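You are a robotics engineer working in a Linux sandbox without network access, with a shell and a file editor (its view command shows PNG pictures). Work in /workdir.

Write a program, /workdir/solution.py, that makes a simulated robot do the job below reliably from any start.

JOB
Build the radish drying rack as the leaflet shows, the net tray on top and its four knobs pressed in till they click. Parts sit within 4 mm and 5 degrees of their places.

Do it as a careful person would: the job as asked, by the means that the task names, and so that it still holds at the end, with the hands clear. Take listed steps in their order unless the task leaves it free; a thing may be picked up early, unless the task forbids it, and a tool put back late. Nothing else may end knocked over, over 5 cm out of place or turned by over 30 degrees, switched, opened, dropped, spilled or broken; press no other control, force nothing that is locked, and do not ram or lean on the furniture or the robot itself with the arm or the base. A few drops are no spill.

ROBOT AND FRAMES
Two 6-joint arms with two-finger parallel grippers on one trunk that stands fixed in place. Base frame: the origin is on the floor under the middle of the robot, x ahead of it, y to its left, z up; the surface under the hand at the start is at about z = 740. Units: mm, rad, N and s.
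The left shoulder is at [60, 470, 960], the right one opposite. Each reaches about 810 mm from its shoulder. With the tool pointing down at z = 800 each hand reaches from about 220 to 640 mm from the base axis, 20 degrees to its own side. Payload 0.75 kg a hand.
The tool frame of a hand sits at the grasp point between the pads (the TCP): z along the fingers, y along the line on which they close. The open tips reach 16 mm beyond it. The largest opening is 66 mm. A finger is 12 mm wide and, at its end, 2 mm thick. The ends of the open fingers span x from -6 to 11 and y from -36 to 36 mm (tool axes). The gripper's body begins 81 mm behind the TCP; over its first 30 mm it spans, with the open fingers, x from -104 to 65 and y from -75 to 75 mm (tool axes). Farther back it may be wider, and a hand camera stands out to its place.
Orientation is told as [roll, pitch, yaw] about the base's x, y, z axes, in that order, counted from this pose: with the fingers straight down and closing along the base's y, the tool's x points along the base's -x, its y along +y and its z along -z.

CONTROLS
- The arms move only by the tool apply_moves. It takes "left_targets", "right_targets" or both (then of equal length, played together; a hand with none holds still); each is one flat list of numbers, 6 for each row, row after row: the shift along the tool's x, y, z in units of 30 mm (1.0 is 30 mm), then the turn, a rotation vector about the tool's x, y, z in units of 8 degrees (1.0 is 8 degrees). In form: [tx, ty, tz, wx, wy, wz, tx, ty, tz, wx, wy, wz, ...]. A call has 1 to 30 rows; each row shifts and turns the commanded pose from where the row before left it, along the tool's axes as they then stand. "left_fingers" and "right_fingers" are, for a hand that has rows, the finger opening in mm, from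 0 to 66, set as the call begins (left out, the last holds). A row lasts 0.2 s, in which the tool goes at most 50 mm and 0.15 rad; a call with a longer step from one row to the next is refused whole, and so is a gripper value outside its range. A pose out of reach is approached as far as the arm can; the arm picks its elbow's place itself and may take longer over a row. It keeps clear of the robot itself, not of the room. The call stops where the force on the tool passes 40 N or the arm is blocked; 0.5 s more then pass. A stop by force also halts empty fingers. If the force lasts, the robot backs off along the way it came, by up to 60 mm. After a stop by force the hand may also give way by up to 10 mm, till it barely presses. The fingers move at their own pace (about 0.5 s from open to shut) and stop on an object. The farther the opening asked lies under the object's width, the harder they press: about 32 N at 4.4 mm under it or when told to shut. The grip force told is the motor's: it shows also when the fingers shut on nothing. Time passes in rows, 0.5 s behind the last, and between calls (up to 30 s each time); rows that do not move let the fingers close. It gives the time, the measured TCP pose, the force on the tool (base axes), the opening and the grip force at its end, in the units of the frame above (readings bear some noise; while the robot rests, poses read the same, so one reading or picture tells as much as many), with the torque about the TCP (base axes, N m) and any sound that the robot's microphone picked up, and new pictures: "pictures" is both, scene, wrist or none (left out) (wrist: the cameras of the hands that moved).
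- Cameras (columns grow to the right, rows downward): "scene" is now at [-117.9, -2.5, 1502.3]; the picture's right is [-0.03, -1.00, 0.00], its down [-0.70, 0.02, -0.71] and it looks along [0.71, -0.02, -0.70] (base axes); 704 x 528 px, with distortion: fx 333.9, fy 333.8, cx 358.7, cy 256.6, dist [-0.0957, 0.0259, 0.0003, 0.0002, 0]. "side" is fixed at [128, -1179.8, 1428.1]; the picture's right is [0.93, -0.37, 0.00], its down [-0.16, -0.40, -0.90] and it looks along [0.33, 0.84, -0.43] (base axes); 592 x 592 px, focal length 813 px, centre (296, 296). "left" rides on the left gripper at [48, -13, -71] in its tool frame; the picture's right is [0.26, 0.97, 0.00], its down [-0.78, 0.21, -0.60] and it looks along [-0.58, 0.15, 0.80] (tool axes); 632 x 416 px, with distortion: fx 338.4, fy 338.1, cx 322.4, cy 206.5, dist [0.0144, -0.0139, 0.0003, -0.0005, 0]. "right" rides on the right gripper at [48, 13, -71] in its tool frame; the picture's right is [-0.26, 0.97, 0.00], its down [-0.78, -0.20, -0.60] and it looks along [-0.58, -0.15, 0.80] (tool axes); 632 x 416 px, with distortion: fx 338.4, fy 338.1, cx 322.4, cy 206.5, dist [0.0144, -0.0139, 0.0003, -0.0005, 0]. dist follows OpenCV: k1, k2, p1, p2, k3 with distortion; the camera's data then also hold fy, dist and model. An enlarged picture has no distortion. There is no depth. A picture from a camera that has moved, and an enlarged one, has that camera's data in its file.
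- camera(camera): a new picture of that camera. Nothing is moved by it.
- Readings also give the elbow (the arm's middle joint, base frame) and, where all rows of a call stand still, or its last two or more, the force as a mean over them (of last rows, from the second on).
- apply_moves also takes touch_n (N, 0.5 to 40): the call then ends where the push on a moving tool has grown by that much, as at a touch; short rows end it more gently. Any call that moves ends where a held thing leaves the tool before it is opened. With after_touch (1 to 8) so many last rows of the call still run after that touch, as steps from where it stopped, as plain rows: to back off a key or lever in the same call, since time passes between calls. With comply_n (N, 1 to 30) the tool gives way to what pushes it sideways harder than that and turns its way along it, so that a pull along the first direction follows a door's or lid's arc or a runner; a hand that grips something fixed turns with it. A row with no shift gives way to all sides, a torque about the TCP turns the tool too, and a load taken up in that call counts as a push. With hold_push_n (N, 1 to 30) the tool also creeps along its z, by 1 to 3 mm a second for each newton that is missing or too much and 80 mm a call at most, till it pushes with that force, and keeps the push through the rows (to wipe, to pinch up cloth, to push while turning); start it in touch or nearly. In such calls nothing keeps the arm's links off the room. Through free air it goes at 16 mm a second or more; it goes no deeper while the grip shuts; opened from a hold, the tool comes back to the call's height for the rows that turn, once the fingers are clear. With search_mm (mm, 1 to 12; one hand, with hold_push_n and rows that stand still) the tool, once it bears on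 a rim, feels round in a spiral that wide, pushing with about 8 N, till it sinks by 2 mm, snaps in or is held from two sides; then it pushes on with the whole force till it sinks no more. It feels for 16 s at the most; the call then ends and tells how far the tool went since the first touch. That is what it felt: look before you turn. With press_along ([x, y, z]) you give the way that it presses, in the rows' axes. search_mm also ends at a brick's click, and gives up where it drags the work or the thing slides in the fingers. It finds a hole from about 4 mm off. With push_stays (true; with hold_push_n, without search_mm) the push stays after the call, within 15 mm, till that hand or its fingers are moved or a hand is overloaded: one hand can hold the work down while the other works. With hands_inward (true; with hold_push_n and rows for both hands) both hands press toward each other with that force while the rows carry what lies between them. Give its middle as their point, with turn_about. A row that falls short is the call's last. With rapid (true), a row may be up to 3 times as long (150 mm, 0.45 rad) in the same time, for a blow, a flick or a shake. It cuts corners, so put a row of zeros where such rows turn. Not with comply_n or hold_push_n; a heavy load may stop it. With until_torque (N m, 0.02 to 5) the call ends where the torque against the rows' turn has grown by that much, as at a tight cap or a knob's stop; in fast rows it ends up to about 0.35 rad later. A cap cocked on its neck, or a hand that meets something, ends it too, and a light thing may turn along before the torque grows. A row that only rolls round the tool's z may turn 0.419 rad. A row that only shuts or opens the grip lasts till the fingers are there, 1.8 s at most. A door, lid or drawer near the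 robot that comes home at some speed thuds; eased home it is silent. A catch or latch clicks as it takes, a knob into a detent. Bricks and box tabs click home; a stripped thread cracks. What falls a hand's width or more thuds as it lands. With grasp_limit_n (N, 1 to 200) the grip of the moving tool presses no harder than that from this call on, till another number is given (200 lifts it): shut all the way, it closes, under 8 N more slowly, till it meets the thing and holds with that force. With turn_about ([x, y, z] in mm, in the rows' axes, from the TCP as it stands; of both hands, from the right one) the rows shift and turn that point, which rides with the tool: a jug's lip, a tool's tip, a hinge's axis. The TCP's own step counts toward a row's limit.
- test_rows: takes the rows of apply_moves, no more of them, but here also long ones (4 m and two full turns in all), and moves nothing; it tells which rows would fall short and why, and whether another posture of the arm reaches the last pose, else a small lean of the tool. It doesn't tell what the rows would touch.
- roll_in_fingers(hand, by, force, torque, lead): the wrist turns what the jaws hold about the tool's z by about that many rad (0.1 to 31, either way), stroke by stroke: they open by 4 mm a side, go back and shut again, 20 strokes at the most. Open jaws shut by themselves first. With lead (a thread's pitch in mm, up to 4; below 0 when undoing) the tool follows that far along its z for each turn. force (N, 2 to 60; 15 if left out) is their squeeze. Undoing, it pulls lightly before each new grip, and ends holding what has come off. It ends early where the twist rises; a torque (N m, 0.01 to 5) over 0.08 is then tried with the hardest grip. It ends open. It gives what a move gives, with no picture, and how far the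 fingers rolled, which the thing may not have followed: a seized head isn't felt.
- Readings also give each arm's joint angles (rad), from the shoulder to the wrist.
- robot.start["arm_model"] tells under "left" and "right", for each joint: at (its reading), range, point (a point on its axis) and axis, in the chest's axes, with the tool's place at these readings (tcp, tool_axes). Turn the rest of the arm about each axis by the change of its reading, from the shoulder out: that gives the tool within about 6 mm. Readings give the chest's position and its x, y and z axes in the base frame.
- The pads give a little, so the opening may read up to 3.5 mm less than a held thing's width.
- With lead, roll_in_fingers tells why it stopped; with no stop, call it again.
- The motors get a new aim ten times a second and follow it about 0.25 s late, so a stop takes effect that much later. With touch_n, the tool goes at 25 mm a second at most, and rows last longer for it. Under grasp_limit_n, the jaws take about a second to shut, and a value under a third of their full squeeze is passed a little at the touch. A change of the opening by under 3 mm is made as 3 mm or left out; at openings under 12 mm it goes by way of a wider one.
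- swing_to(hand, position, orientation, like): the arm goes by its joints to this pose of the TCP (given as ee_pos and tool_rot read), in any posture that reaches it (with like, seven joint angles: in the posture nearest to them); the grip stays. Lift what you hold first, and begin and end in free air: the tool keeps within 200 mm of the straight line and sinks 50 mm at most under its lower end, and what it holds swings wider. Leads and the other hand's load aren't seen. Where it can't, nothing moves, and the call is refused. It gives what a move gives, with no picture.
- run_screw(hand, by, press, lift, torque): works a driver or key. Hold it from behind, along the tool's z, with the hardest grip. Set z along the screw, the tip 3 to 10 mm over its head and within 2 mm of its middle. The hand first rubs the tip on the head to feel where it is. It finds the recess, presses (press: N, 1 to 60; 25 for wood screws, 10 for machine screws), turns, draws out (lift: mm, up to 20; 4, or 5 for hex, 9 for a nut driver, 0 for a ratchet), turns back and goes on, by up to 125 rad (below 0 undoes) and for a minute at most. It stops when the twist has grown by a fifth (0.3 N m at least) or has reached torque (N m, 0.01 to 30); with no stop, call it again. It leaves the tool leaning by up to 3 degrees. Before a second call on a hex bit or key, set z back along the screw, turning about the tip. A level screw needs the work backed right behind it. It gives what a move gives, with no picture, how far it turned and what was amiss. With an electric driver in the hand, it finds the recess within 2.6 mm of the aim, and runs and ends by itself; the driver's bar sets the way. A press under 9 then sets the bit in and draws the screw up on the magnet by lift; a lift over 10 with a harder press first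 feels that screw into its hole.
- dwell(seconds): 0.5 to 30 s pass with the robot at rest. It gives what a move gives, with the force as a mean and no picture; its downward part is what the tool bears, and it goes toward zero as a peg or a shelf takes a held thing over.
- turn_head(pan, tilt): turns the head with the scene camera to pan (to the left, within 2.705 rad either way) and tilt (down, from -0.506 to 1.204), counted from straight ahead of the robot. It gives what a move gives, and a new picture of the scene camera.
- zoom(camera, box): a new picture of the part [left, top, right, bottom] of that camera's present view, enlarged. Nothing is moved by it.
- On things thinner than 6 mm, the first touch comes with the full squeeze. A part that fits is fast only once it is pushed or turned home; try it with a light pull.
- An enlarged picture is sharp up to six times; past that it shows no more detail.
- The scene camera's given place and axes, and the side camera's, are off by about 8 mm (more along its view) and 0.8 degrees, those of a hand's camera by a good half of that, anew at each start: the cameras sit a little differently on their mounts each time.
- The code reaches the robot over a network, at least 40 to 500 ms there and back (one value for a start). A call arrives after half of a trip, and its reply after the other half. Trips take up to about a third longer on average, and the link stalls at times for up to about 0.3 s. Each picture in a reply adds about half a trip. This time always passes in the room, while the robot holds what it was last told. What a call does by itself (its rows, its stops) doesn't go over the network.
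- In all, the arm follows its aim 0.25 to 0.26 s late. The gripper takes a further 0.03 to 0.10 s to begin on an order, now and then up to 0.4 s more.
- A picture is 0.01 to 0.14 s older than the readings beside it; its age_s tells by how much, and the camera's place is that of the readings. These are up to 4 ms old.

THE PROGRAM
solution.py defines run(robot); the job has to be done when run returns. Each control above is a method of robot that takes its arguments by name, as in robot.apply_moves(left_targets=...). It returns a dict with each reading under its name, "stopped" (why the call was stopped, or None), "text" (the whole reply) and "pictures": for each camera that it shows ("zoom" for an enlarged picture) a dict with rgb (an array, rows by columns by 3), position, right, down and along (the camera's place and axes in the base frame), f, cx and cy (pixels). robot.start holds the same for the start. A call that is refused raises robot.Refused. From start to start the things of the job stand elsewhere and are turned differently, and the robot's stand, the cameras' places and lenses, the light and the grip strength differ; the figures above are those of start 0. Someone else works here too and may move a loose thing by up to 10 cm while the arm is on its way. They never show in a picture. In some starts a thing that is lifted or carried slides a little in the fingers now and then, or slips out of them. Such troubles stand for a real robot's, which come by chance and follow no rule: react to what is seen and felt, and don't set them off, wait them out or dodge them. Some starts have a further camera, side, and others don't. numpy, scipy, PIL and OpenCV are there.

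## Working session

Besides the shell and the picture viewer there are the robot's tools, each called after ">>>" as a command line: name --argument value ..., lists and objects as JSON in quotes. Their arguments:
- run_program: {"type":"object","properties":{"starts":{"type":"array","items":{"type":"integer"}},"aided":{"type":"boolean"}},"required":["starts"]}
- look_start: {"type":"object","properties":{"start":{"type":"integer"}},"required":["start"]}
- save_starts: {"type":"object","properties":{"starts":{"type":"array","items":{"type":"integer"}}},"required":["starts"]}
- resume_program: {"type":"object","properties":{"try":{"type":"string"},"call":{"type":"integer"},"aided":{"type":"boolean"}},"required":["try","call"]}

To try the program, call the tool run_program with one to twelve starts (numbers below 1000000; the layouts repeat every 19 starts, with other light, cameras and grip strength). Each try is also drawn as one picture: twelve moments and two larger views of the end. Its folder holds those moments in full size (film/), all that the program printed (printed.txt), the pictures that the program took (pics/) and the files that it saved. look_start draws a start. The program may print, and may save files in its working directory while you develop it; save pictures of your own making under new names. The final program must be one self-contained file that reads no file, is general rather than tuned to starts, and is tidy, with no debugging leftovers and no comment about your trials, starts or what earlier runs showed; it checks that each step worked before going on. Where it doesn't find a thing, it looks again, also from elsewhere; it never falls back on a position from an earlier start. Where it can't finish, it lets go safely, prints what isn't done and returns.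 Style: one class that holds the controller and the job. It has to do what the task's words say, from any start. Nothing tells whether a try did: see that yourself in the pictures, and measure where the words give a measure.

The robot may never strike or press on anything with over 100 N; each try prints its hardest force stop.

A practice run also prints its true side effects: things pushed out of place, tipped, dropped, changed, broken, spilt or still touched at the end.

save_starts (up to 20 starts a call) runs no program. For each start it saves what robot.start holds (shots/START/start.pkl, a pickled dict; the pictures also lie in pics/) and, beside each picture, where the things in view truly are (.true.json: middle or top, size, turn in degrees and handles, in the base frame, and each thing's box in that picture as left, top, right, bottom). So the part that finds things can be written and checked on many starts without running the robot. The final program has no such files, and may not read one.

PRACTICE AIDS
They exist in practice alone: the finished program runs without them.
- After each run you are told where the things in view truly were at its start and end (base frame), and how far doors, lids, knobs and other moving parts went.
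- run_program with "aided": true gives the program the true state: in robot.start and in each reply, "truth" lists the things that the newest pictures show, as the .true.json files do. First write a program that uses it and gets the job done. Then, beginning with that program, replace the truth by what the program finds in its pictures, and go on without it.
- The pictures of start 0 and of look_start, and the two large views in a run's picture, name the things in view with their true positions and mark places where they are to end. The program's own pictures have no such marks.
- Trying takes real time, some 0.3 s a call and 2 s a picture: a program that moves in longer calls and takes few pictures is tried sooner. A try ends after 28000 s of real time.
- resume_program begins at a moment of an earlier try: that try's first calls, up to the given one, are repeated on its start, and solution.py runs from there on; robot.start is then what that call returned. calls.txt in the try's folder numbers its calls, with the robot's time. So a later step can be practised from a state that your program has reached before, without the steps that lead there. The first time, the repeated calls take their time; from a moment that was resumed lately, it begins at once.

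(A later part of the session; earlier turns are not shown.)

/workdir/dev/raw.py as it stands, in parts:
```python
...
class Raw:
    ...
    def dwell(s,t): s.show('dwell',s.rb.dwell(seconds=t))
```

>>> run_program --starts '[160,161,162,163,164,165,166,167,168,169,170,171]'

```text
start 160: the program ran to its end; ended at 1107 s after 687 calls; force stops 0; side effects: none; picture: runs/086_start160/film.png
truly, at the start (base frame, mm): drip tray middle [495.0, 68.0, 756.0], turned 143.0 degrees; slatted tray middle [621.0, 443.0, 756.0], turned -12.0 degrees; net tray middle [436.0, -367.0, 756.0], turned 29.0 degrees; bamboo post middle [448.0, 281.0, 785.0], turned -91.0 degrees; bamboo post middle [459.0, -111.0, 785.0], turned -89.0 degrees; bamboo post middle [496.0, 280.0, 785.0], turned -91.0 degrees; bamboo post middle [507.0, -111.0, 785.0], turned -89.0 degrees; bamboo post middle [544.0, 279.0, 785.0], turned -91.0 degrees; bamboo post middle [555.0, -110.0, 785.0], turned -89.0 degrees; bamboo post middle [592.0, 278.0, 785.0], turned -91.0 degrees; bamboo post middle [603.0, -109.0, 785.0], turned -89.0 degrees; corner knob middle [299.0, 353.0, 752.0], turned -80.0 degrees; corner knob middle [346.0, -203.0, 752.0], turned -167.0 degrees; corner knob middle [306.0, 175.0, 752.0], turned 73.0 degrees; corner knob middle [459.0, -186.0, 752.0], turned -1.0 degrees; peg board middle [472.0, 280.0, 748.0], turned -91.0 degrees
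truly, at the end (base frame, mm): drip tray middle [445.0, 79.0, 756.0], turned 90.0 degrees; slatted tray middle [445.0, 79.0, 846.0], turned -90.0 degrees; net tray middle [445.0, 79.0, 936.0], turned 90.0 degrees; bamboo post middle [513.0, 190.0, 801.0], turned -105.0 degrees; bamboo post middle [514.0, -30.0, 801.0], turned -74.0 degrees; bamboo post middle [377.0, 189.0, 801.0], turned -104.0 degrees; bamboo post middle [378.0, -31.0, 801.0], turned -60.0 degrees; bamboo post middle [512.0, 189.0, 891.0], turned -106.0 degrees; bamboo post middle [514.0, -31.0, 891.0], turned -76.0 degrees; bamboo post middle [376.0, 189.0, 891.0], turned -106.0 degrees; bamboo post middle [378.0, -31.0, 891.0], turned -60.0 degrees; corner knob middle [512.0, 189.0, 957.0], turned 90.0 degrees; corner knob middle [513.0, -31.0, 957.0], turned -77.0 degrees; corner knob middle [376.0, 188.0, 957.0], turned -153.0 degrees; corner knob middle [377.0, -32.0, 957.0], turned -80.0 degrees
The rack is built and its four knobs have clicked.

start 161: the program ran to its end; ended at 1406 s after 818 calls; force stops 0; side effects: none; picture: runs/086_start161/film.png
truly, at the start (base frame, mm): drip tray middle [577.0, 93.0, 756.0], turned -57.0 degrees; slatted tray middle [632.0, 495.0, 756.0], turned -110.0 degrees; net tray middle [467.0, -363.0, 756.0], turned -23.0 degrees; bamboo post middle [476.0, 291.0, 785.0], turned -93.0 degrees; bamboo post middle [419.0, -148.0, 785.0], turned -90.0 degrees; bamboo post middle [524.0, 288.0, 785.0], turned -93.0 degrees; bamboo post middle [467.0, -148.0, 785.0], turned -90.0 degrees; bamboo post middle [572.0, 285.0, 785.0], turned -93.0 degrees; bamboo post middle [515.0, -148.0, 785.0], turned -90.0 degrees; bamboo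 post middle [620.0, 283.0, 785.0], turned -93.0 degrees; bamboo post middle [563.0, -148.0, 785.0], turned -90.0 degrees; corner knob middle [343.0, 202.0, 752.0], turned -173.0 degrees; corner knob middle [322.0, -28.0, 752.0], turned -67.0 degrees; corner knob middle [440.0, 473.0, 752.0], turned -164.0 degrees; corner knob middle [400.0, -26.0, 752.0], turned -110.0 degrees; peg board middle [443.0, -148.0, 748.0], turned -90.0 degrees
truly, at the end (base frame, mm): drip tray middle [448.0, 42.0, 756.0], turned -89.0 degrees; slatted tray middle [448.0, 42.0, 846.0], turned -89.0 degrees; net tray middle [448.0, 42.0, 936.0], turned 91.0 degrees; bamboo post middle [514.0, 153.0, 801.0], turned -105.0 degrees; bamboo post middle [518.0, -67.0, 801.0], turned -91.0 degrees; bamboo post middle [378.0, 150.0, 801.0], turned -119.0 degrees; bamboo post middle [382.0, -69.0, 801.0], turned -72.0 degrees; bamboo post middle [514.0, 153.0, 891.0], turned -105.0 degrees; bamboo post middle [518.0, -67.0, 891.0], turned -88.0 degrees; bamboo post middle [378.0, 151.0, 891.0], turned -120.0 degrees; bamboo post middle [382.0, -69.0, 891.0], turned -103.0 degrees; corner knob middle [382.0, -69.0, 957.0], turned -148.0 degrees; corner knob middle [378.0, 151.0, 957.0], turned 79.0 degrees; corner knob middle [514.0, 154.0, 957.0], turned 86.0 degrees; corner knob middle [518.0, -66.0, 957.0], turned 153.0 degrees
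The rack is built and its four knobs have clicked.

start 162: the program ran to its end; ended at 1358 s after 815 calls; force stops 0; side effects: none; picture: runs/086_start162/film.png
truly, at the start (base frame, mm): drip tray middle [459.0, -74.0, 756.0], turned 88.0 degrees; slatted tray middle [449.0, 397.0, 756.0], turned -11.0 degrees; net tray middle [482.0, -506.0, 756.0], turned -113.0 degrees; bamboo post middle [499.0, 179.0, 785.0], turned -85.0 degrees; bamboo post middle [398.0, -270.0, 785.0], turned -84.0 degrees; bamboo post middle [547.0, 183.0, 785.0], turned -85.0 degrees; bamboo post middle [446.0, -265.0, 785.0], turned -84.0 degrees; bamboo post middle [595.0, 187.0, 785.0], turned -85.0 degrees; bamboo post middle [493.0, -259.0, 785.0], turned -84.0 degrees; bamboo post middle [643.0, 191.0, 785.0], turned -85.0 degrees; bamboo post middle [541.0, -254.0, 785.0], turned -84.0 degrees; corner knob middle [341.0, -54.0, 752.0], turned -74.0 degrees; corner knob middle [300.0, 69.0, 752.0], turned 6.0 degrees; corner knob middle [386.0, 101.0, 752.0], turned -109.0 degrees; corner knob middle [298.0, -107.0, 752.0], turned -98.0 degrees; peg board middle [523.0, 181.0, 748.0], turned -85.0 degrees
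truly, at the end (base frame, mm): drip tray middle [458.0, -25.0, 756.0], turned 89.0 degrees; slatted tray middle [458.0, -25.0, 846.0], turned -91.0 degrees; net tray middle [458.0, -24.0, 936.0], turned -91.0 degrees; bamboo post middle [528.0, 84.0, 801.0], turned -95.0 degrees; bamboo post middle [525.0, -136.0, 801.0], turned -74.0 degrees; bamboo post middle [392.0, 86.0, 801.0], turned -124.0 degrees; bamboo post middle [389.0, -134.0, 801.0], turned -31.0 degrees; bamboo post middle [528.0, 85.0, 891.0], turned -107.0 degrees; bamboo post middle [524.0, -136.0, 891.0], turned -75.0 degrees; bamboo post middle [392.0, 87.0, 891.0], turned -106.0 degrees; bamboo post middle [389.0, -134.0, 891.0], turned -61.0 degrees; corner knob middle [392.0, 87.0, 957.0], turned 123.0 degrees; corner knob middle [388.0, -133.0, 957.0], turned -88.0 degrees; corner knob middle [528.0, 84.0, 957.0], turned 102.0 degrees; corner knob middle [524.0, -136.0, 957.0], turned -90.0 degrees
The rack is built and its four knobs have clicked.

start 163: the program ran to its end; ended at 1641 s after 840 calls; force stops 0; side effects: none; picture: runs/086_start163/film.png
truly, at the start (base frame, mm): drip tray middle [513.0, -101.0, 756.0], turned -80.0 degrees; slatted tray middle [587.0, 263.0, 756.0], turned -165.0 degrees; net tray middle [438.0, -535.0, 756.0], turned 87.0 degrees; bamboo post middle [356.0, 71.0, 785.0], turned -90.0 degrees; bamboo post middle [386.0, -317.0, 785.0], turned -90.0 degrees; bamboo post middle [404.0, 71.0, 785.0], turned -90.0 degrees; bamboo post middle [434.0, -317.0, 785.0], turned -90.0 degrees; bamboo post middle [452.0, 71.0, 785.0], turned -90.0 degrees; bamboo post middle [482.0, -317.0, 785.0], turned -90.0 degrees; bamboo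 post middle [500.0, 71.0, 785.0], turned -90.0 degrees; bamboo post middle [530.0, -317.0, 785.0], turned -90.0 degrees; corner knob middle [353.0, -14.0, 752.0], turned 24.0 degrees; corner knob middle [306.0, -111.0, 752.0], turned -44.0 degrees; corner knob middle [369.0, 276.0, 752.0], turned -77.0 degrees; corner knob middle [341.0, -248.0, 752.0], turned 97.0 degrees; peg board middle [410.0, -317.0, 748.0], turned -90.0 degrees
truly, at the end (base frame, mm): drip tray middle [421.0, -129.0, 756.0], turned -90.0 degrees; slatted tray middle [420.0, -129.0, 846.0], turned 90.0 degrees; net tray middle [420.0, -129.0, 936.0], turned -90.0 degrees; bamboo post middle [352.0, -239.0, 891.0], turned -60.0 degrees; bamboo post middle [489.0, -239.0, 801.0], turned -90.0 degrees; bamboo post middle [488.0, -19.0, 801.0], turned -137.0 degrees; bamboo post middle [352.0, -239.0, 801.0], turned -75.0 degrees; bamboo post middle [352.0, -19.0, 801.0], turned -135.0 degrees; bamboo post middle [352.0, -19.0, 891.0], turned -76.0 degrees; bamboo post middle [488.0, -19.0, 891.0], turned -91.0 degrees; bamboo post middle [488.0, -239.0, 891.0], turned -90.0 degrees; corner knob middle [352.0, -19.0, 957.0], turned 152.0 degrees; corner knob middle [352.0, -239.0, 957.0], turned 144.0 degrees; corner knob middle [488.0, -19.0, 957.0], turned 88.0 degrees; corner knob middle [488.0, -239.0, 957.0], turned -20.0 degrees
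The rack is built and its four knobs have clicked.

start 164: the program ran to its end; ended at 1331 s after 743 calls; force stops 0; side effects: none; picture: runs/086_start164/film.png
truly, at the start (base frame, mm): drip tray middle [554.0, 58.0, 756.0], turned 20.0 degrees; slatted tray middle [488.0, 468.0, 756.0], turned -138.0 degrees; net tray middle [510.0, -428.0, 756.0], turned 83.0 degrees; bamboo post middle [448.0, 216.0, 785.0], turned -91.0 degrees; bamboo post middle [488.0, -159.0, 785.0], turned -105.0 degrees; bamboo post middle [496.0, 215.0, 785.0], turned -91.0 degrees; bamboo post middle [534.0, -172.0, 785.0], turned -105.0 degrees; bamboo post middle [544.0, 215.0, 785.0], turned -91.0 degrees; bamboo post middle [581.0, -184.0, 785.0], turned -105.0 degrees; bamboo post middle [592.0, 214.0, 785.0], turned -91.0 degrees; bamboo post middle [627.0, -197.0, 785.0], turned -105.0 degrees; corner knob middle [651.0, 250.0, 752.0], turned -25.0 degrees; corner knob middle [347.0, -258.0, 752.0], turned -161.0 degrees; corner knob middle [310.0, -2.0, 752.0], turned -83.0 degrees; corner knob middle [359.0, -20.0, 752.0], turned -113.0 degrees; peg board middle [472.0, 216.0, 748.0], turned -91.0 degrees
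truly, at the end (base frame, mm): drip tray middle [472.0, 18.0, 756.0], turned 75.0 degrees; slatted tray middle [472.0, 18.0, 846.0], turned 75.0 degrees; net tray middle [472.0, 19.0, 936.0], turned 75.0 degrees; bamboo post middle [566.0, 108.0, 801.0], turned -93.0 degrees; bamboo post middle [510.0, -105.0, 801.0], turned -87.0 degrees; bamboo post middle [434.0, 142.0, 801.0], turned -105.0 degrees; bamboo post middle [379.0, -71.0, 801.0], turned -89.0 degrees; bamboo post middle [566.0, 108.0, 891.0], turned -90.0 degrees; bamboo post middle [511.0, -105.0, 891.0], turned -104.0 degrees; bamboo post middle [434.0, 142.0, 891.0], turned -104.0 degrees; bamboo post middle [379.0, -71.0, 891.0], turned -89.0 degrees; corner knob middle [379.0, -71.0, 957.0], turned 169.0 degrees; corner knob middle [510.0, -105.0, 957.0], turned -81.0 degrees; corner knob middle [434.0, 142.0, 957.0], turned 77.0 degrees; corner knob middle [566.0, 108.0, 957.0], turned 109.0 degrees
The rack is built and its four knobs have clicked.

start 165: the program ran to its end; ended at 3950 s after 2031 calls; force stops 0; side effects: rack knob3 on the floor; picture: runs/086_start165/film.png
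truly, at the start (base frame, mm): drip tray middle [587.0, 186.0, 756.0], turned 71.0 degrees; slatted tray middle [509.0, 619.0, 756.0], turned 51.0 degrees; net tray middle [499.0, -183.0, 756.0], turned 110.0 degrees; bamboo post middle [407.0, 413.0, 785.0], turned -88.0 degrees; bamboo post middle [427.0, -1.0, 785.0], turned -90.0 degrees; bamboo post middle [455.0, 414.0, 785.0], turned -88.0 degrees; bamboo post middle [475.0, -1.0, 785.0], turned -90.0 degrees; bamboo post middle [503.0, 416.0, 785.0], turned -88.0 degrees; bamboo post middle [523.0, 0.0, 785.0], turned -90.0 degrees; bamboo post middle [551.0, 417.0, 785.0], turned -88.0 degrees; bamboo post middle [571.0, 0.0, 785.0], turned -90.0 degrees; corner knob middle [350.0, 77.0, 752.0], turned -30.0 degrees; corner knob middle [329.0, -95.0, 752.0], turned -7.0 degrees; corner knob middle [406.0, 137.0, 752.0], turned 145.0 degrees; corner knob middle [327.0, 282.0, 752.0], turned 155.0 degrees; peg board middle [431.0, 413.0, 748.0], turned -88.0 degrees
truly, at the end (base frame, mm): drip tray middle [430.0, 187.0, 756.0], turned 91.0 degrees; slatted tray middle [431.0, 187.0, 846.0], turned 91.0 degrees; net tray middle [430.0, 187.0, 936.0], turned 91.0 degrees; bamboo post middle [501.0, 79.0, 891.0], turned -104.0 degrees; bamboo post middle [501.0, 79.0, 801.0], turned -90.0 degrees; bamboo post middle [365.0, 76.0, 891.0], turned -134.0 degrees; bamboo post middle [365.0, 76.0, 801.0], turned -59.0 degrees; bamboo post middle [496.0, 299.0, 801.0], turned -74.0 degrees; bamboo post middle [496.0, 299.0, 891.0], turned -31.0 degrees; bamboo post middle [360.0, 296.0, 801.0], turned -88.0 degrees; bamboo post middle [360.0, 296.0, 891.0], turned -30.0 degrees; corner knob middle [365.0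, 76.0, 957.0], turned -55.0 degrees; corner knob middle [496.0, 299.0, 957.0], turned 90.0 degrees; corner knob middle [501.0, 79.0, 957.0], turned -121.0 degrees; corner knob middle [-667.0, 1011.0, 12.0], turned 110.0 degrees; peg board middle [435.0, 412.0, 748.0], turned -88.0 degrees
Not done: knobs (a knob is not to be found).

start 166: the program ran to its end; ended at 1376 s after 781 calls; force stops 0; side effects: none; picture: runs/086_start166/film.png
truly, at the start (base frame, mm): drip tray middle [597.0, 70.0, 756.0], turned -161.0 degrees; slatted tray middle [511.0, 414.0, 756.0], turned 4.0 degrees; net tray middle [483.0, -295.0, 756.0], turned 32.0 degrees; bamboo post middle [420.0, 271.0, 785.0], turned -91.0 degrees; bamboo post middle [436.0, -117.0, 785.0], turned -90.0 degrees; bamboo post middle [468.0, 270.0, 785.0], turned -91.0 degrees; bamboo post middle [484.0, -117.0, 785.0], turned -90.0 degrees; bamboo post middle [516.0, 269.0, 785.0], turned -91.0 degrees; bamboo post middle [532.0, -117.0, 785.0], turned -90.0 degrees; bamboo post middle [564.0, 269.0, 785.0], turned -91.0 degrees; bamboo post middle [580.0, -117.0, 785.0], turned -90.0 degrees; corner knob middle [341.0, 27.0, 752.0], turned -84.0 degrees; corner knob middle [389.0, -37.0, 752.0], turned -20.0 degrees; corner knob middle [671.0, 263.0, 752.0], turned -179.0 degrees; corner knob middle [312.0, -51.0, 752.0], turned 130.0 degrees; peg board middle [444.0, 271.0, 748.0], turned -91.0 degrees
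truly, at the end (base frame, mm): drip tray middle [450.0, 66.0, 756.0], turned -91.0 degrees; slatted tray middle [450.0, 66.0, 846.0], turned -91.0 degrees; net tray middle [450.0, 66.0, 936.0], turned 89.0 degrees; bamboo post middle [519.0, 175.0, 801.0], turned -136.0 degrees; bamboo post middle [516.0, -45.0, 801.0], turned -73.0 degrees; bamboo post middle [383.0, 177.0, 801.0], turned -106.0 degrees; bamboo post middle [380.0, -43.0, 801.0], turned -74.0 degrees; bamboo post middle [519.0, 175.0, 891.0], turned -106.0 degrees; bamboo post middle [516.0, -45.0, 891.0], turned -90.0 degrees; bamboo post middle [383.0, 177.0, 891.0], turned -107.0 degrees; bamboo post middle [380.0, -43.0, 891.0], turned -90.0 degrees; corner knob middle [520.0, 175.0, 957.0], turned 105.0 degrees; corner knob middle [380.0, -43.0, 957.0], turned -43.0 degrees; corner knob middle [384.0, 177.0, 957.0], turned 51.0 degrees; corner knob middle [516.0, -45.0, 957.0], turned -109.0 degrees
The rack is built and its four knobs have clicked.

start 167: the program ran to its end; ended at 3237 s after 1934 calls; force stops 0; side effects: rack knob1 on the floor; picture: runs/086_start167/film.png
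truly, at the start (base frame, mm): drip tray middle [558.0, -129.0, 756.0], turned -179.0 degrees; slatted tray middle [537.0, 290.0, 756.0], turned 34.0 degrees; net tray middle [525.0, -495.0, 756.0], turned 141.0 degrees; bamboo post middle [489.0, 88.0, 785.0], turned -85.0 degrees; bamboo post middle [404.0, -269.0, 785.0], turned -94.0 degrees; bamboo post middle [537.0, 93.0, 785.0], turned -85.0 degrees; bamboo post middle [452.0, -273.0, 785.0], turned -94.0 degrees; bamboo post middle [584.0, 97.0, 785.0], turned -85.0 degrees; bamboo post middle [500.0, -276.0, 785.0], turned -94.0 degrees; bamboo post middle [632.0, 101.0, 785.0], turned -85.0 degrees; bamboo post middle [548.0, -279.0, 785.0], turned -94.0 degrees; corner knob middle [363.0, -80.0, 752.0], turned -37.0 degrees; corner knob middle [397.0, -133.0, 752.0], turned -94.0 degrees; corner knob middle [331.0, 20.0, 752.0], turned -68.0 degrees; corner knob middle [307.0, -41.0, 752.0], turned 90.0 degrees; peg board middle [428.0, -271.0, 748.0], turned -94.0 degrees
truly, at the end (base frame, mm): drip tray middle [471.0, -87.0, 756.0], turned 107.0 degrees; slatted tray middle [472.0, -87.0, 846.0], turned -73.0 degrees; net tray middle [471.0, -88.0, 936.0], turned -73.0 degrees; bamboo post middle [568.0, -173.0, 891.0], turned -13.0 degrees; bamboo post middle [504.0, 38.0, 801.0], turned 2.0 degrees; bamboo post middle [438.0, -213.0, 891.0], turned -16.0 degrees; bamboo post middle [374.0, -2.0, 801.0], turned 1.0 degrees; bamboo post middle [569.0, -173.0, 801.0], turned 16.0 degrees; bamboo post middle [505.0, 38.0, 891.0], turned -90.0 degrees; bamboo post middle [438.0, -213.0, 801.0], turned -164.0 degrees; bamboo post middle [375.0, -2.0, 891.0], turned -74.0 degrees; corner knob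 middle [568.0, -173.0, 957.0], turned 178.0 degrees; corner knob middle [50.0, -564.0, 12.0], turned 90.0 degrees; corner knob middle [505.0, 37.0, 957.0], turned 70.0 degrees; corner knob middle [374.0, -2.0, 957.0], turned 171.0 degrees
Not done: knobs (a knob is not to be found).

start 168: the program ran to its end; ended at 1289 s after 764 calls; force stops 0; side effects: none; picture: runs/086_start168/film.png
truly, at the start (base frame, mm): drip tray middle [519.0, 190.0, 756.0], turned 175.0 degrees; slatted tray middle [559.0, 572.0, 756.0], turned -165.0 degrees; net tray middle [450.0, -271.0, 756.0], turned 134.0 degrees; bamboo post middle [386.0, 327.0, 785.0], turned -90.0 degrees; bamboo post middle [399.0, -78.0, 785.0], turned -92.0 degrees; bamboo post middle [434.0, 327.0, 785.0], turned -90.0 degrees; bamboo post middle [447.0, -79.0, 785.0], turned -92.0 degrees; bamboo post middle [482.0, 327.0, 785.0], turned -90.0 degrees; bamboo post middle [495.0, -81.0, 785.0], turned -92.0 degrees; bamboo post middle [530.0, 327.0, 785.0], turned -90.0 degrees; bamboo post middle [542.0, -83.0, 785.0], turned -92.0 degrees; corner knob middle [257.0, 218.0, 752.0], turned 42.0 degrees; corner knob middle [532.0, 22.0, 752.0], turned -24.0 degrees; corner knob middle [625.0, 345.0, 752.0], turned -64.0 degrees; corner knob middle [302.0, 104.0, 752.0], turned -167.0 degrees; peg board middle [423.0, -78.0, 748.0], turned -92.0 degrees
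truly, at the end (base frame, mm): drip tray middle [440.0, 105.0, 756.0], turned 91.0 degrees; slatted tray middle [440.0, 104.0, 846.0], turned 91.0 degrees; net tray middle [440.0, 105.0, 936.0], turned 91.0 degrees; bamboo post middle [507.0, 216.0, 801.0], turned -104.0 degrees; bamboo post middle [510.0, -4.0, 801.0], turned -89.0 degrees; bamboo post middle [371.0, 213.0, 801.0], turned -119.0 degrees; bamboo post middle [374.0, -7.0, 801.0], turned -60.0 degrees; bamboo post middle [507.0, 216.0, 891.0], turned -105.0 degrees; bamboo post middle [510.0, -4.0, 891.0], turned -75.0 degrees; bamboo post middle [370.0, 213.0, 891.0], turned -118.0 degrees; bamboo post middle [374.0, -7.0, 891.0], turned -89.0 degrees; corner knob middle [506.0, 216.0, 957.0], turned 78.0 degrees; corner knob middle [370.0, 213.0, 957.0], turned 80.0 degrees; corner knob middle [510.0, -4.0, 957.0], turned 130.0 degrees; corner knob middle [374.0, -7.0, 957.0], turned -145.0 degrees
The rack is built and its four knobs have clicked.

start 169: the program ran to its end; ended at 1304 s after 765 calls; force stops 0; side effects: none; picture: runs/086_start169/film.png
truly, at the start (base frame, mm): drip tray middle [535.0, -41.0, 756.0], turned 81.0 degrees; slatted tray middle [505.0, 354.0, 756.0], turned 129.0 degrees; net tray middle [525.0, -495.0, 756.0], turned -41.0 degrees; bamboo post middle [468.0, 132.0, 785.0], turned -89.0 degrees; bamboo post middle [494.0, -230.0, 785.0], turned -89.0 degrees; bamboo post middle [516.0, 133.0, 785.0], turned -89.0 degrees; bamboo post middle [542.0, -230.0, 785.0], turned -89.0 degrees; bamboo post middle [564.0, 133.0, 785.0], turned -89.0 degrees; bamboo post middle [590.0, -229.0, 785.0], turned -89.0 degrees; bamboo post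 middle [612.0, 134.0, 785.0], turned -89.0 degrees; bamboo post middle [638.0, -228.0, 785.0], turned -89.0 degrees; corner knob middle [309.0, 127.0, 752.0], turned -77.0 degrees; corner knob middle [338.0, 31.0, 752.0], turned -176.0 degrees; corner knob middle [317.0, -47.0, 752.0], turned 23.0 degrees; corner knob middle [347.0, -322.0, 752.0], turned 90.0 degrees; peg board middle [518.0, -230.0, 748.0], turned -89.0 degrees
truly, at the end (base frame, mm): drip tray middle [463.0, -43.0, 756.0], turned 89.0 degrees; slatted tray middle [463.0, -43.0, 846.0], turned 89.0 degrees; net tray middle [463.0, -42.0, 936.0], turned -91.0 degrees; bamboo post middle [534.0, 66.0, 801.0], turned -112.0 degrees; bamboo post middle [529.0, -154.0, 801.0], turned -93.0 degrees; bamboo post middle [398.0, 69.0, 801.0], turned -117.0 degrees; bamboo post middle [393.0, -151.0, 801.0], turned -61.0 degrees; bamboo post middle [534.0, 66.0, 891.0], turned -91.0 degrees; bamboo post middle [528.0, -154.0, 891.0], turned -92.0 degrees; bamboo post middle [398.0, 70.0, 891.0], turned -90.0 degrees; bamboo post middle [392.0, -151.0, 891.0], turned -77.0 degrees; corner knob middle [398.0, 69.0, 957.0], turned 60.0 degrees; corner knob middle [534.0, 66.0, 957.0], turned 56.0 degrees; corner knob middle [392.0, -150.0, 957.0], turned -92.0 degrees; corner knob middle [528.0, -154.0, 957.0], turned 159.0 degrees
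The rack is built and its four knobs have clicked.

start 170: the program ran to its end; ended at 1343 s after 789 calls; force stops 0; side effects: none; picture: runs/086_start170/film.png
truly, at the start (base frame, mm): drip tray middle [468.0, -32.0, 756.0], turned -165.0 degrees; slatted tray middle [704.0, 329.0, 756.0], turned -167.0 degrees; net tray middle [503.0, -453.0, 756.0], turned -31.0 degrees; bamboo post middle [436.0, 177.0, 785.0], turned -90.0 degrees; bamboo post middle [485.0, -222.0, 785.0], turned -88.0 degrees; bamboo post middle [484.0, 177.0, 785.0], turned -90.0 degrees; bamboo post middle [533.0, -221.0, 785.0], turned -88.0 degrees; bamboo post middle [532.0, 177.0, 785.0], turned -90.0 degrees; bamboo post middle [581.0, -219.0, 785.0], turned -88.0 degrees; bamboo post middle [580.0, 177.0, 785.0], turned -90.0 degrees; bamboo post middle [629.0, -218.0, 785.0], turned -88.0 degrees; corner knob middle [577.0, 125.0, 752.0], turned -27.0 degrees; corner knob middle [379.0, 118.0, 752.0], turned 71.0 degrees; corner knob middle [671.0, 103.0, 752.0], turned 109.0 degrees; corner knob middle [391.0, -176.0, 752.0], turned -93.0 degrees; peg board middle [460.0, 177.0, 748.0], turned -90.0 degrees
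truly, at the end (base frame, mm): drip tray middle [457.0, -4.0, 756.0], turned -91.0 degrees; slatted tray middle [457.0, -4.0, 846.0], turned 89.0 degrees; net tray middle [457.0, -4.0, 936.0], turned 89.0 degrees; bamboo post middle [527.0, 105.0, 801.0], turned -92.0 degrees; bamboo post middle [522.0, -115.0, 801.0], turned -91.0 degrees; bamboo post middle [527.0, 105.0, 891.0], turned -90.0 degrees; bamboo post middle [386.0, -112.0, 801.0], turned -76.0 degrees; bamboo post middle [391.0, 108.0, 891.0], turned -92.0 degrees; bamboo post middle [523.0, -115.0, 891.0], turned -75.0 degrees; bamboo post middle [391.0, 107.0, 801.0], turned -139.0 degrees; bamboo post middle [387.0, -113.0, 891.0], turned -60.0 degrees; corner knob middle [391.0, 107.0, 957.0], turned 103.0 degrees; corner knob middle [527.0, 105.0, 957.0], turned 123.0 degrees; corner knob middle [387.0, -113.0, 957.0], turned -163.0 degrees; corner knob middle [523.0, -115.0, 957.0], turned -80.0 degrees
The rack is built and its four knobs have clicked.

start 171: the program ran to its end; ended at 1376 s after 746 calls; force stops 0; side effects: none; picture: runs/086_start171/film.png
truly, at the start (base frame, mm): drip tray middle [574.0, 85.0, 756.0], turned -15.0 degrees; slatted tray middle [491.0, 512.0, 756.0], turned 179.0 degrees; net tray middle [468.0, -360.0, 756.0], turned 138.0 degrees; bamboo post middle [538.0, 327.0, 785.0], turned -77.0 degrees; bamboo post middle [500.0, -123.0, 785.0], turned -81.0 degrees; bamboo post middle [585.0, 338.0, 785.0], turned -77.0 degrees; bamboo post middle [548.0, -116.0, 785.0], turned -81.0 degrees; bamboo post middle [632.0, 348.0, 785.0], turned -77.0 degrees; bamboo post middle [595.0, -109.0, 785.0], turned -81.0 degrees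; bamboo post middle [679.0, 359.0, 785.0], turned -77.0 degrees; bamboo post middle [643.0, -102.0, 785.0], turned -81.0 degrees; corner knob middle [377.0, 154.0, 752.0], turned 60.0 degrees; corner knob middle [396.0, 19.0, 752.0], turned -104.0 degrees; corner knob middle [388.0, 69.0, 752.0], turned -1.0 degrees; corner knob middle [313.0, -167.0, 752.0], turned -12.0 degrees; peg board middle [524.0, -120.0, 748.0], turned -81.0 degrees
truly, at the end (base frame, mm): drip tray middle [463.0, 88.0, 756.0], turned 59.0 degrees; slatted tray middle [463.0, 88.0, 846.0], turned 58.0 degrees; net tray middle [463.0, 88.0, 936.0], turned -122.0 degrees; bamboo post middle [579.0, 146.0, 801.0], turned -104.0 degrees; bamboo post middle [464.0, -41.0, 801.0], turned -76.0 degrees; bamboo post middle [463.0, 217.0, 801.0], turned -91.0 degrees; bamboo post middle [348.0, 30.0, 801.0], turned -55.0 degrees; bamboo post middle [579.0, 146.0, 891.0], turned -92.0 degrees; bamboo post middle [464.0, -41.0, 891.0], turned -91.0 degrees; bamboo post middle [463.0, 218.0, 891.0], turned -93.0 degrees; bamboo post middle [348.0, 30.0, 891.0], turned -47.0 degrees; corner knob middle [579.0, 146.0, 957.0], turned 151.0 degrees; corner knob middle [348.0, 30.0, 957.0], turned -153.0 degrees; corner knob middle [463.0, 218.0, 957.0], turned 75.0 degrees; corner knob middle [464.0, -41.0, 957.0], turned -73.0 degrees
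The rack is built and its four knobs have clicked.
```

```bash
cd /workdir; for s in 165 167; do echo == $s; ls runs/086_start$s; ls runs/086_start$s/pics | wc -l; head -3 runs/086_start$s/calls.txt | cut -c1-300; grep -n -i "thud\|left the tool\|stopped" runs/086_start$s/calls.txt | cut -c1-260 | head; done
```

```text
== 165
calls.txt
film
film.png
pics
printed.txt
solution.py
1062
1 3.3 s apply_moves
2 9.8 s apply_moves
3 11.2 s turn_head
== 167
calls.txt
film
film.png
pics
printed.txt
solution.py
994
1 6.2 s apply_moves
2 10.2 s apply_moves
3 11.4 s turn_head
```

View /workdir/runs/086_start165/film.png

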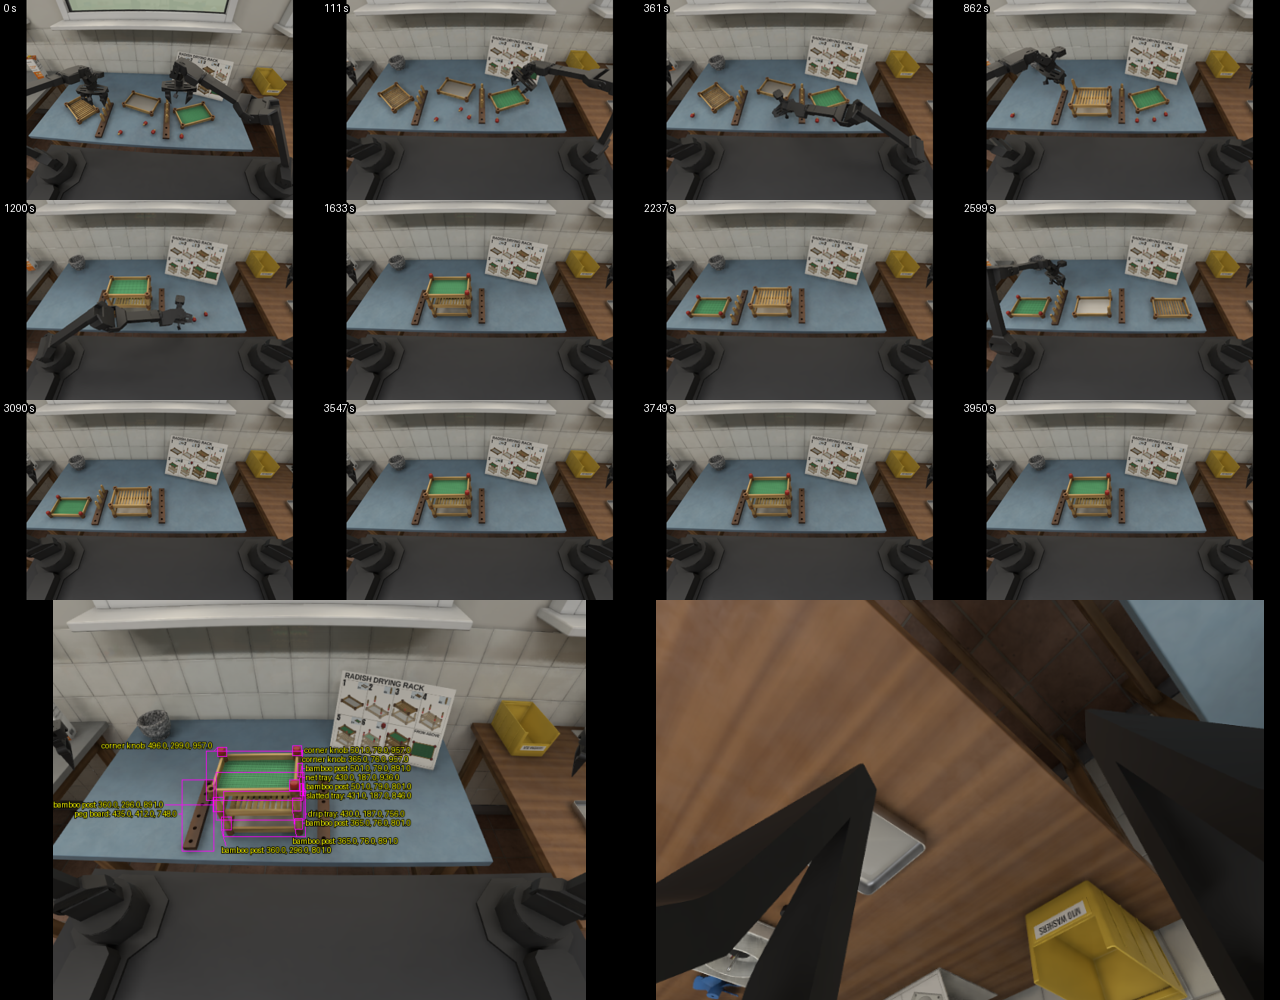

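```bash
cd /workdir && ls runs/086_start165/pics | head -5; for s in 165 167; do echo == $s; grep turn_head runs/086_start$s/calls.txt | awk '{printf "%s@%d ",$1,$2}'; echo; ls runs/086_start$s/pics | grep png | awk -F'[_.]' '{printf "%s%s ",$1,substr($2,1,1)}' | cut -c1-1500; echo; done; cat runs/086_start165/pics/$(ls runs/086_start165/pics | grep left.json | head -2 | tail -1) | head -c 700
```

```text
000_left.json
000_left.png
000_right.json
000_right.png
000_scene.json
== 165
3@11 7@15 45@161 158@474 308@706 349@775 502@1023 545@1099 564@1138 747@1483 765@1533 783@1583 801@1633 846@1735 1040@2049 1089@2122 1178@2301 1233@2416 1264@2467 1588@2968 1645@3089 1815@3381 1870@3495 1888@3546 1906@3597 1924@3647 1942@3698 1960@3748 1978@3799 1996@3849 2014@3900 
000l 000r 000s 000s 004s 005z 006z 007z 008s 009z 010z 011z 014l 017l 020l 023l 028l 030l 035l 041r 044r 047r 050r 054r 057r 061r 064s 065z 066z 067z 071r 083r 086r 1001l 1012l 101r 1020l 1028l 1039l 1048l 1056l 105l 1062l 1071l 1079l 1085l 1087l 1089l 1095s 1096z 1097z 1098z 1101l 1110l 1119l 1127l 1135l 1139l 1142l 1144s 1145z 1146z 1147z 1149l 1151l 1153l 1156r 1158r 1160r 1163l 1171l 1174l 117l 1183l 1191l 1195l 1198l 1203r 1214r 1217r 121l 1231r 1234s 1235z 1236z 1237z 1239l 1241l 1243l 1246r 1248r 1250r 1253l 1261l 1263l 1271l 1279l 1284l 1289s 1290z 1291z 1292z 1294l 1303l 1311l 1315l 1318l 1320s 1321z 1322z 1323z 1325l 1327l 1329l 1332r 1334r 1336r 1339l 1347l 1350l 1359l 135l 1368l 1374l 1382l 1386l 1390l 1392l 1401l 1403l 1413l 141r 1422l 1431l 1438l 1446l 1454l 1458l 1461l 1463l 1473l 1476l 1485l 1493l 1497l 1500l 1502l 1512l 1514l 1523l 1530l 1534l 1537l 1539l 153r 1547l 1549l 1558l 1566l 1570l 1573l 1575l 157r 1585l 1588l 1596l 1603l 1607l 1610l 1612l 1621l 1623l 1631l 1638l 1642l 1645l 1647s 1648z 1649z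 1650z 1652l 1654l 1656l 1659r 1661r 1663r 1665r 1674r 1677r 1678z 1687r 1688z 1701r 1704s 1705z 1706z 1707z 1709l 1711l 1713l 1716r 1718r 171r 1720r 1723l 1732l 1734l 1743l 1750l 1754l 1757l 1759l 1769l 1771l 1778l 177l 1785l 1789l 1792l 1795l 1805l 1808l 1818l 1826l 1830l 1833l 1835l 1845l 1848l 1858l 1866l 1870l 1873l 1875s 1876z 1877z 1878z 1880l 1882l 1884l 1887r 1889r 1891r 1894l 1902l 1905l 1906z 190s 1915l 1916z 191z 1928l 192z 1930s 1931z 1932z 1933z 1935

== 167
3@11 7@14 45@146 54@196 161@467 358@707 427@793 576@993 620@1056 796@1325 814@1369 832@1413 850@1458 898@1555 1116@1871 1492@2388 1545@2485 1711@2725 1773@2835 1791@2880 1809@2924 1827@2968 1845@3013 1863@3058 1881@3103 1899@3148 1917@3193 
000l 000r 000s 000s 004s 005z 006z 007z 008s 009z 010z 011z 014l 017l 020l 023l 028l 030l 034l 039r 042r 045r 048r 052r 055r 059r 062s 063z 064z 065z 069l 073s 074z 075z 076z 080r 089r 092r 1001r 1004r 1013r 1016r 1025r 1032r 1036r 1038r 103r 1041r 1043r 1053r 1057r 1065r 1073r 1077r 1080r 1082r 108l 1090r 1093r 1102r 1110r 1119r 1127r 1131r 1135r 1137r 1145r 1148r 1165r 1167s 1168z 1169z 1170z 1172l 1174l 1176l 1179r 1181r 1183r 1185r 118l 1193r 1196r 1205r 120l 1212r 1216r 1219r 1223r 1233r 1236r 1243r 1249r 1255r 1262r 1272r 1280r 1287r 1291r 1294r 1297r 1306r 1308r 1319r 1325r 1329r 1332r 1335r 1343r 1346r 1355r 135l 1360r 1364r 1367r 1371l 1382l 1384l 1391l 1399l 1403l 1406l 1408l 140r 1416l 1418l 1424l 1432l 1439l 1446l 1452l 1460l 1464l 1467l 1471r 1482r 1485r 1496r 1504r 1508r 1511r 1513r 151r 1522r 1524r 1530r 1538r 1542r 1545r 1547s 1548z 1549z 154r 1550z 1552l 1554l 1556l 1559r 1561r 1563r 1565r 1575r 1578r 1579z 1586r 1587z 1598r 1600s 1601z 1602z 1603z 1605l 1607l 1609l 1612r 1614r 1616r 1618r 1626r 1629r 1640r 1644r 1648r 1651r 1654r 1663r 1666r 1676r 1685r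 1689r 1692r 1694r 1703r 1705r 170r 1716r 1722r 1726r 1729r 1731r 1741r 1743r 174r 1750r 1758r 1762r 1765r 1767s 1768z 1769z 1770z 1772l 1774l 1776l 1779r 1781r 1783r 1787l 1797l 1800l 1801z 1812l 1813z 1826l 1829s 1830z 1831z 1832z 1834l 1836l 1838l 1841r 1843r 1845r 1847s 1848z 1849z 1850z 1852l 1854l 1856l 1859r 1861r 1863r 1865s 1866z 1867z 1868z 1870l 1872l 1874l 1877r 1879r 1881r 1883s 1884z 1885z 1886z 

{"position": [499.5, 599.3, 997.4], "right": [-0.5459, 0.8378, -0.0054], "down": [0.6743, 0.4431, 0.5908], "along": [0.4973, 0.3189, -0.8068], "f": 338.4, "cx": 322.4, "cy": 206.5, "fy": 338.1, "dist": [0.0144, -0.0139, 0.0003, -0.0005, 0], "model": "radial", "age_s": 0.126}
```

```bash
cd /workdir && cat > my/m1.py <<'EOF'
# montage of a try's own pictures: RUN out n0 n1 [cols]
import sys,glob,cv2,numpy as np,os
d,out,n0,n1=sys.argv[1],sys.argv[2],int(sys.argv[3]),int(sys.argv[4]);cols=int(sys.argv[5]) if len(sys.argv)>5 else 4
fs=sorted((int(os.path.basename(f).split('_')[0]),f) for f in glob.glob(f'/workdir/runs/{d}/pics/*.png'))
ims=[]
for n,f in fs:
    if n0<=n<=n1:
        im=cv2.resize(cv2.imread(f),(1400//cols,1400//cols*2//3),interpolation=cv2.INTER_AREA);cv2.putText(im,os.path.basename(f)[:-4],(4,16),0,.55,(0,255,255),2);ims.append(im)
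while len(ims)%cols: ims.append(ims[0]*0)
cv2.imwrite(out,np.vstack([np.hstack(ims[i:i+cols]) for i in range(0,len(ims),cols)]))
EOF
python my/m1.py 086_start165 my/a165.png 735 790; python my/m1.py 086_start167 my/a167.png 785 840; sed -n 735,747p runs/086_start165/calls.txt | tr '\n' ';'; echo; sed -n 784,796p runs/086_start167/calls.txt | tr '\n' ';'
```

```text
735 1463.0 s apply_moves;736 1464.0 s apply_moves;737 1465.0 s apply_moves;738 1466.0 s apply_moves;739 1467.0 s apply_moves;740 1468.0 s apply_moves;741 1469.8 s apply_moves;742 1471.1 s apply_moves;743 1472.5 s apply_moves;744 1474.3 s apply_moves;745 1475.8 s apply_moves;746 1482.1 s apply_moves;747 1483.4 s turn_head;
784 1305.4 s apply_moves;785 1306.5 s apply_moves;786 1307.3 s apply_moves;787 1309.1 s apply_moves;788 1310.1 s apply_moves;789 1311.1 s apply_moves;790 1312.7 s apply_moves;791 1313.5 s apply_moves;792 1319.8 s apply_moves;793 1321.0 s apply_moves;794 1322.2 s apply_moves;795 1324.2 s apply_moves;796 1325.3 s turn_head;
```

View /workdir/my/a165.png

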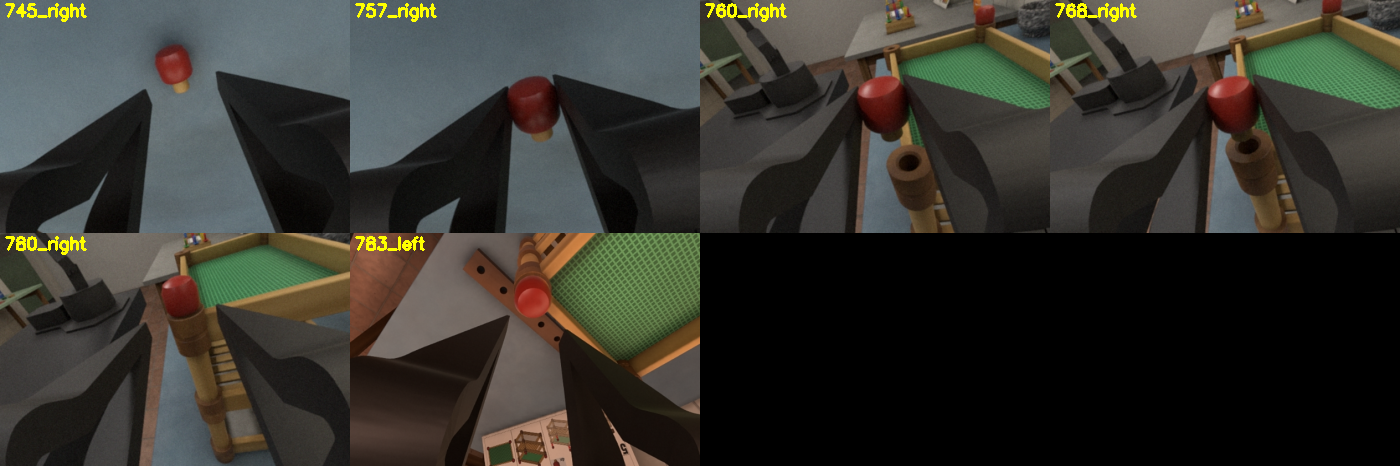

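View /workdir/my/a167.png

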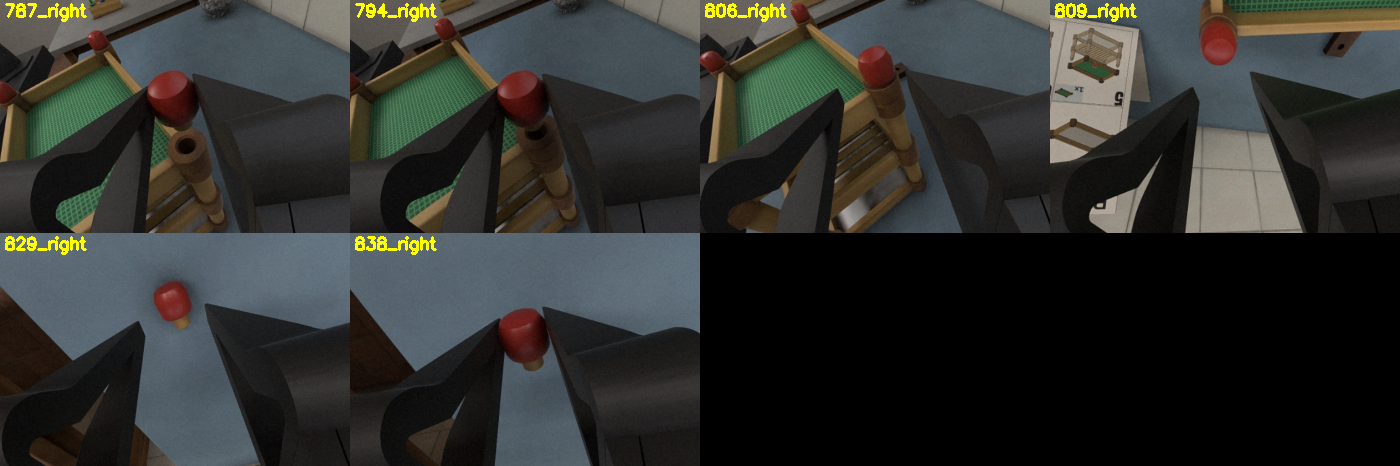

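```bash
cd /workdir && python my/m1.py 086_start165 my/a165.png 575 612; sed -n 548,565p runs/086_start165/calls.txt | tr '\n' ';'; for f in $(ls runs/086_start165/pics/{58,59,60}?_{left,right}.json runs/086_start167/pics/83?_right.json 2>/dev/null); do echo $f $(cut -c1-150 $f); done
```

```text
548 1100.9 s zoom;549 1110.3 s apply_moves;550 1111.8 s apply_moves;551 1113.8 s apply_moves;552 1115.7 s apply_moves;553 1117.1 s apply_moves;554 1118.1 s apply_moves;555 1120.3 s apply_moves;556 1121.5 s apply_moves;557 1122.8 s apply_moves;558 1124.6 s apply_moves;559 1125.6 s apply_moves;560 1129.9 s apply_moves;561 1132.2 s apply_moves;562 1133.6 s apply_moves;563 1136.6 s apply_moves;564 1138.0 s turn_head;565 1138.4 s zoom;runs/086_start165/pics/588_right.json {"position": [355.2, 4.8, 990.0], "right": [-0.9719, 0.1559, 0.1766], "down": [0.1858, 0.0458, 0.9815], "along": [0.1449, 0.9867, -0.0735], "f": 338.4
runs/086_start165/pics/596_left.json {"position": [303.5, 686.1, 871.7], "right": [-0.4233, 0.9059, -0.0151], "down": [0.7422, 0.3562, 0.5677], "along": [0.5196, 0.2291, -0.8231], "f": 33
runs/086_start165/pics/605_left.json {"position": [301.5, 694.3, 859.1], "right": [-0.3166, 0.9486, -0.0066], "down": [0.7809, 0.2645, 0.5659], "along": [0.5385, 0.1741, -0.8244], "f": 33
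runs/086_start167/pics/838_right.json {"position": [368.5, -648.7, 861.2], "right": [0.2012, 0.9789, -0.0337], "down": [0.7974, -0.1437, 0.5861], "along": [0.5689, -0.1448, -0.8095], "f":
```

View /workdir/my/a165.png

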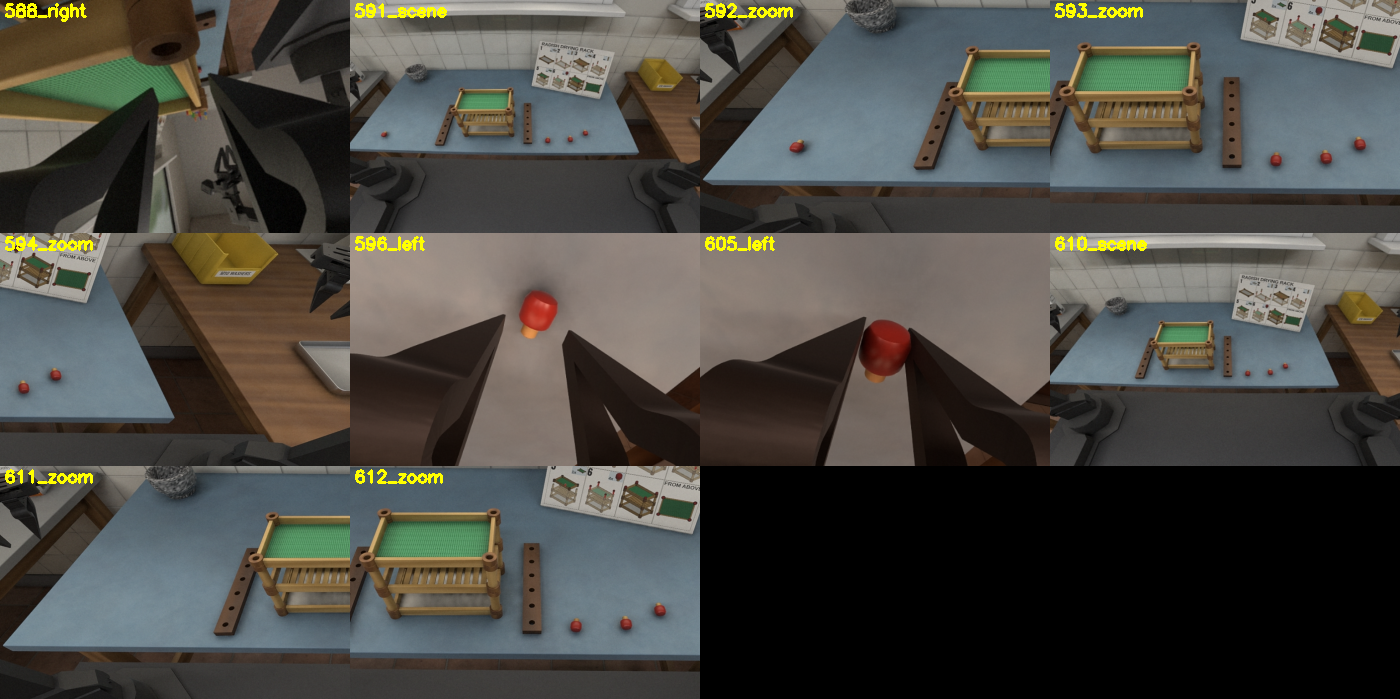

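```bash
cd /workdir && cat > solution.py <<'EOF'
import numpy as np
def run(robot):
    r=robot.start
    print(r['stopped'],r.get('heard'))
    for a in ('left','right'): print(a,r[a+'_ee_pos'],np.degrees(r[a+'_tool_rot']).round(),r[a+'_gripper_width'],r[a+'_gripper_force'])
    for i in range(8):
        print(r.get('t'),r.get('heard'),[(t['centre'],t['tilt']) for t in r.get('truth',[]) if 'knob' in t['name']])
        r=robot.dwell(seconds=0.5)
EOF
```

```text
(no output)
```

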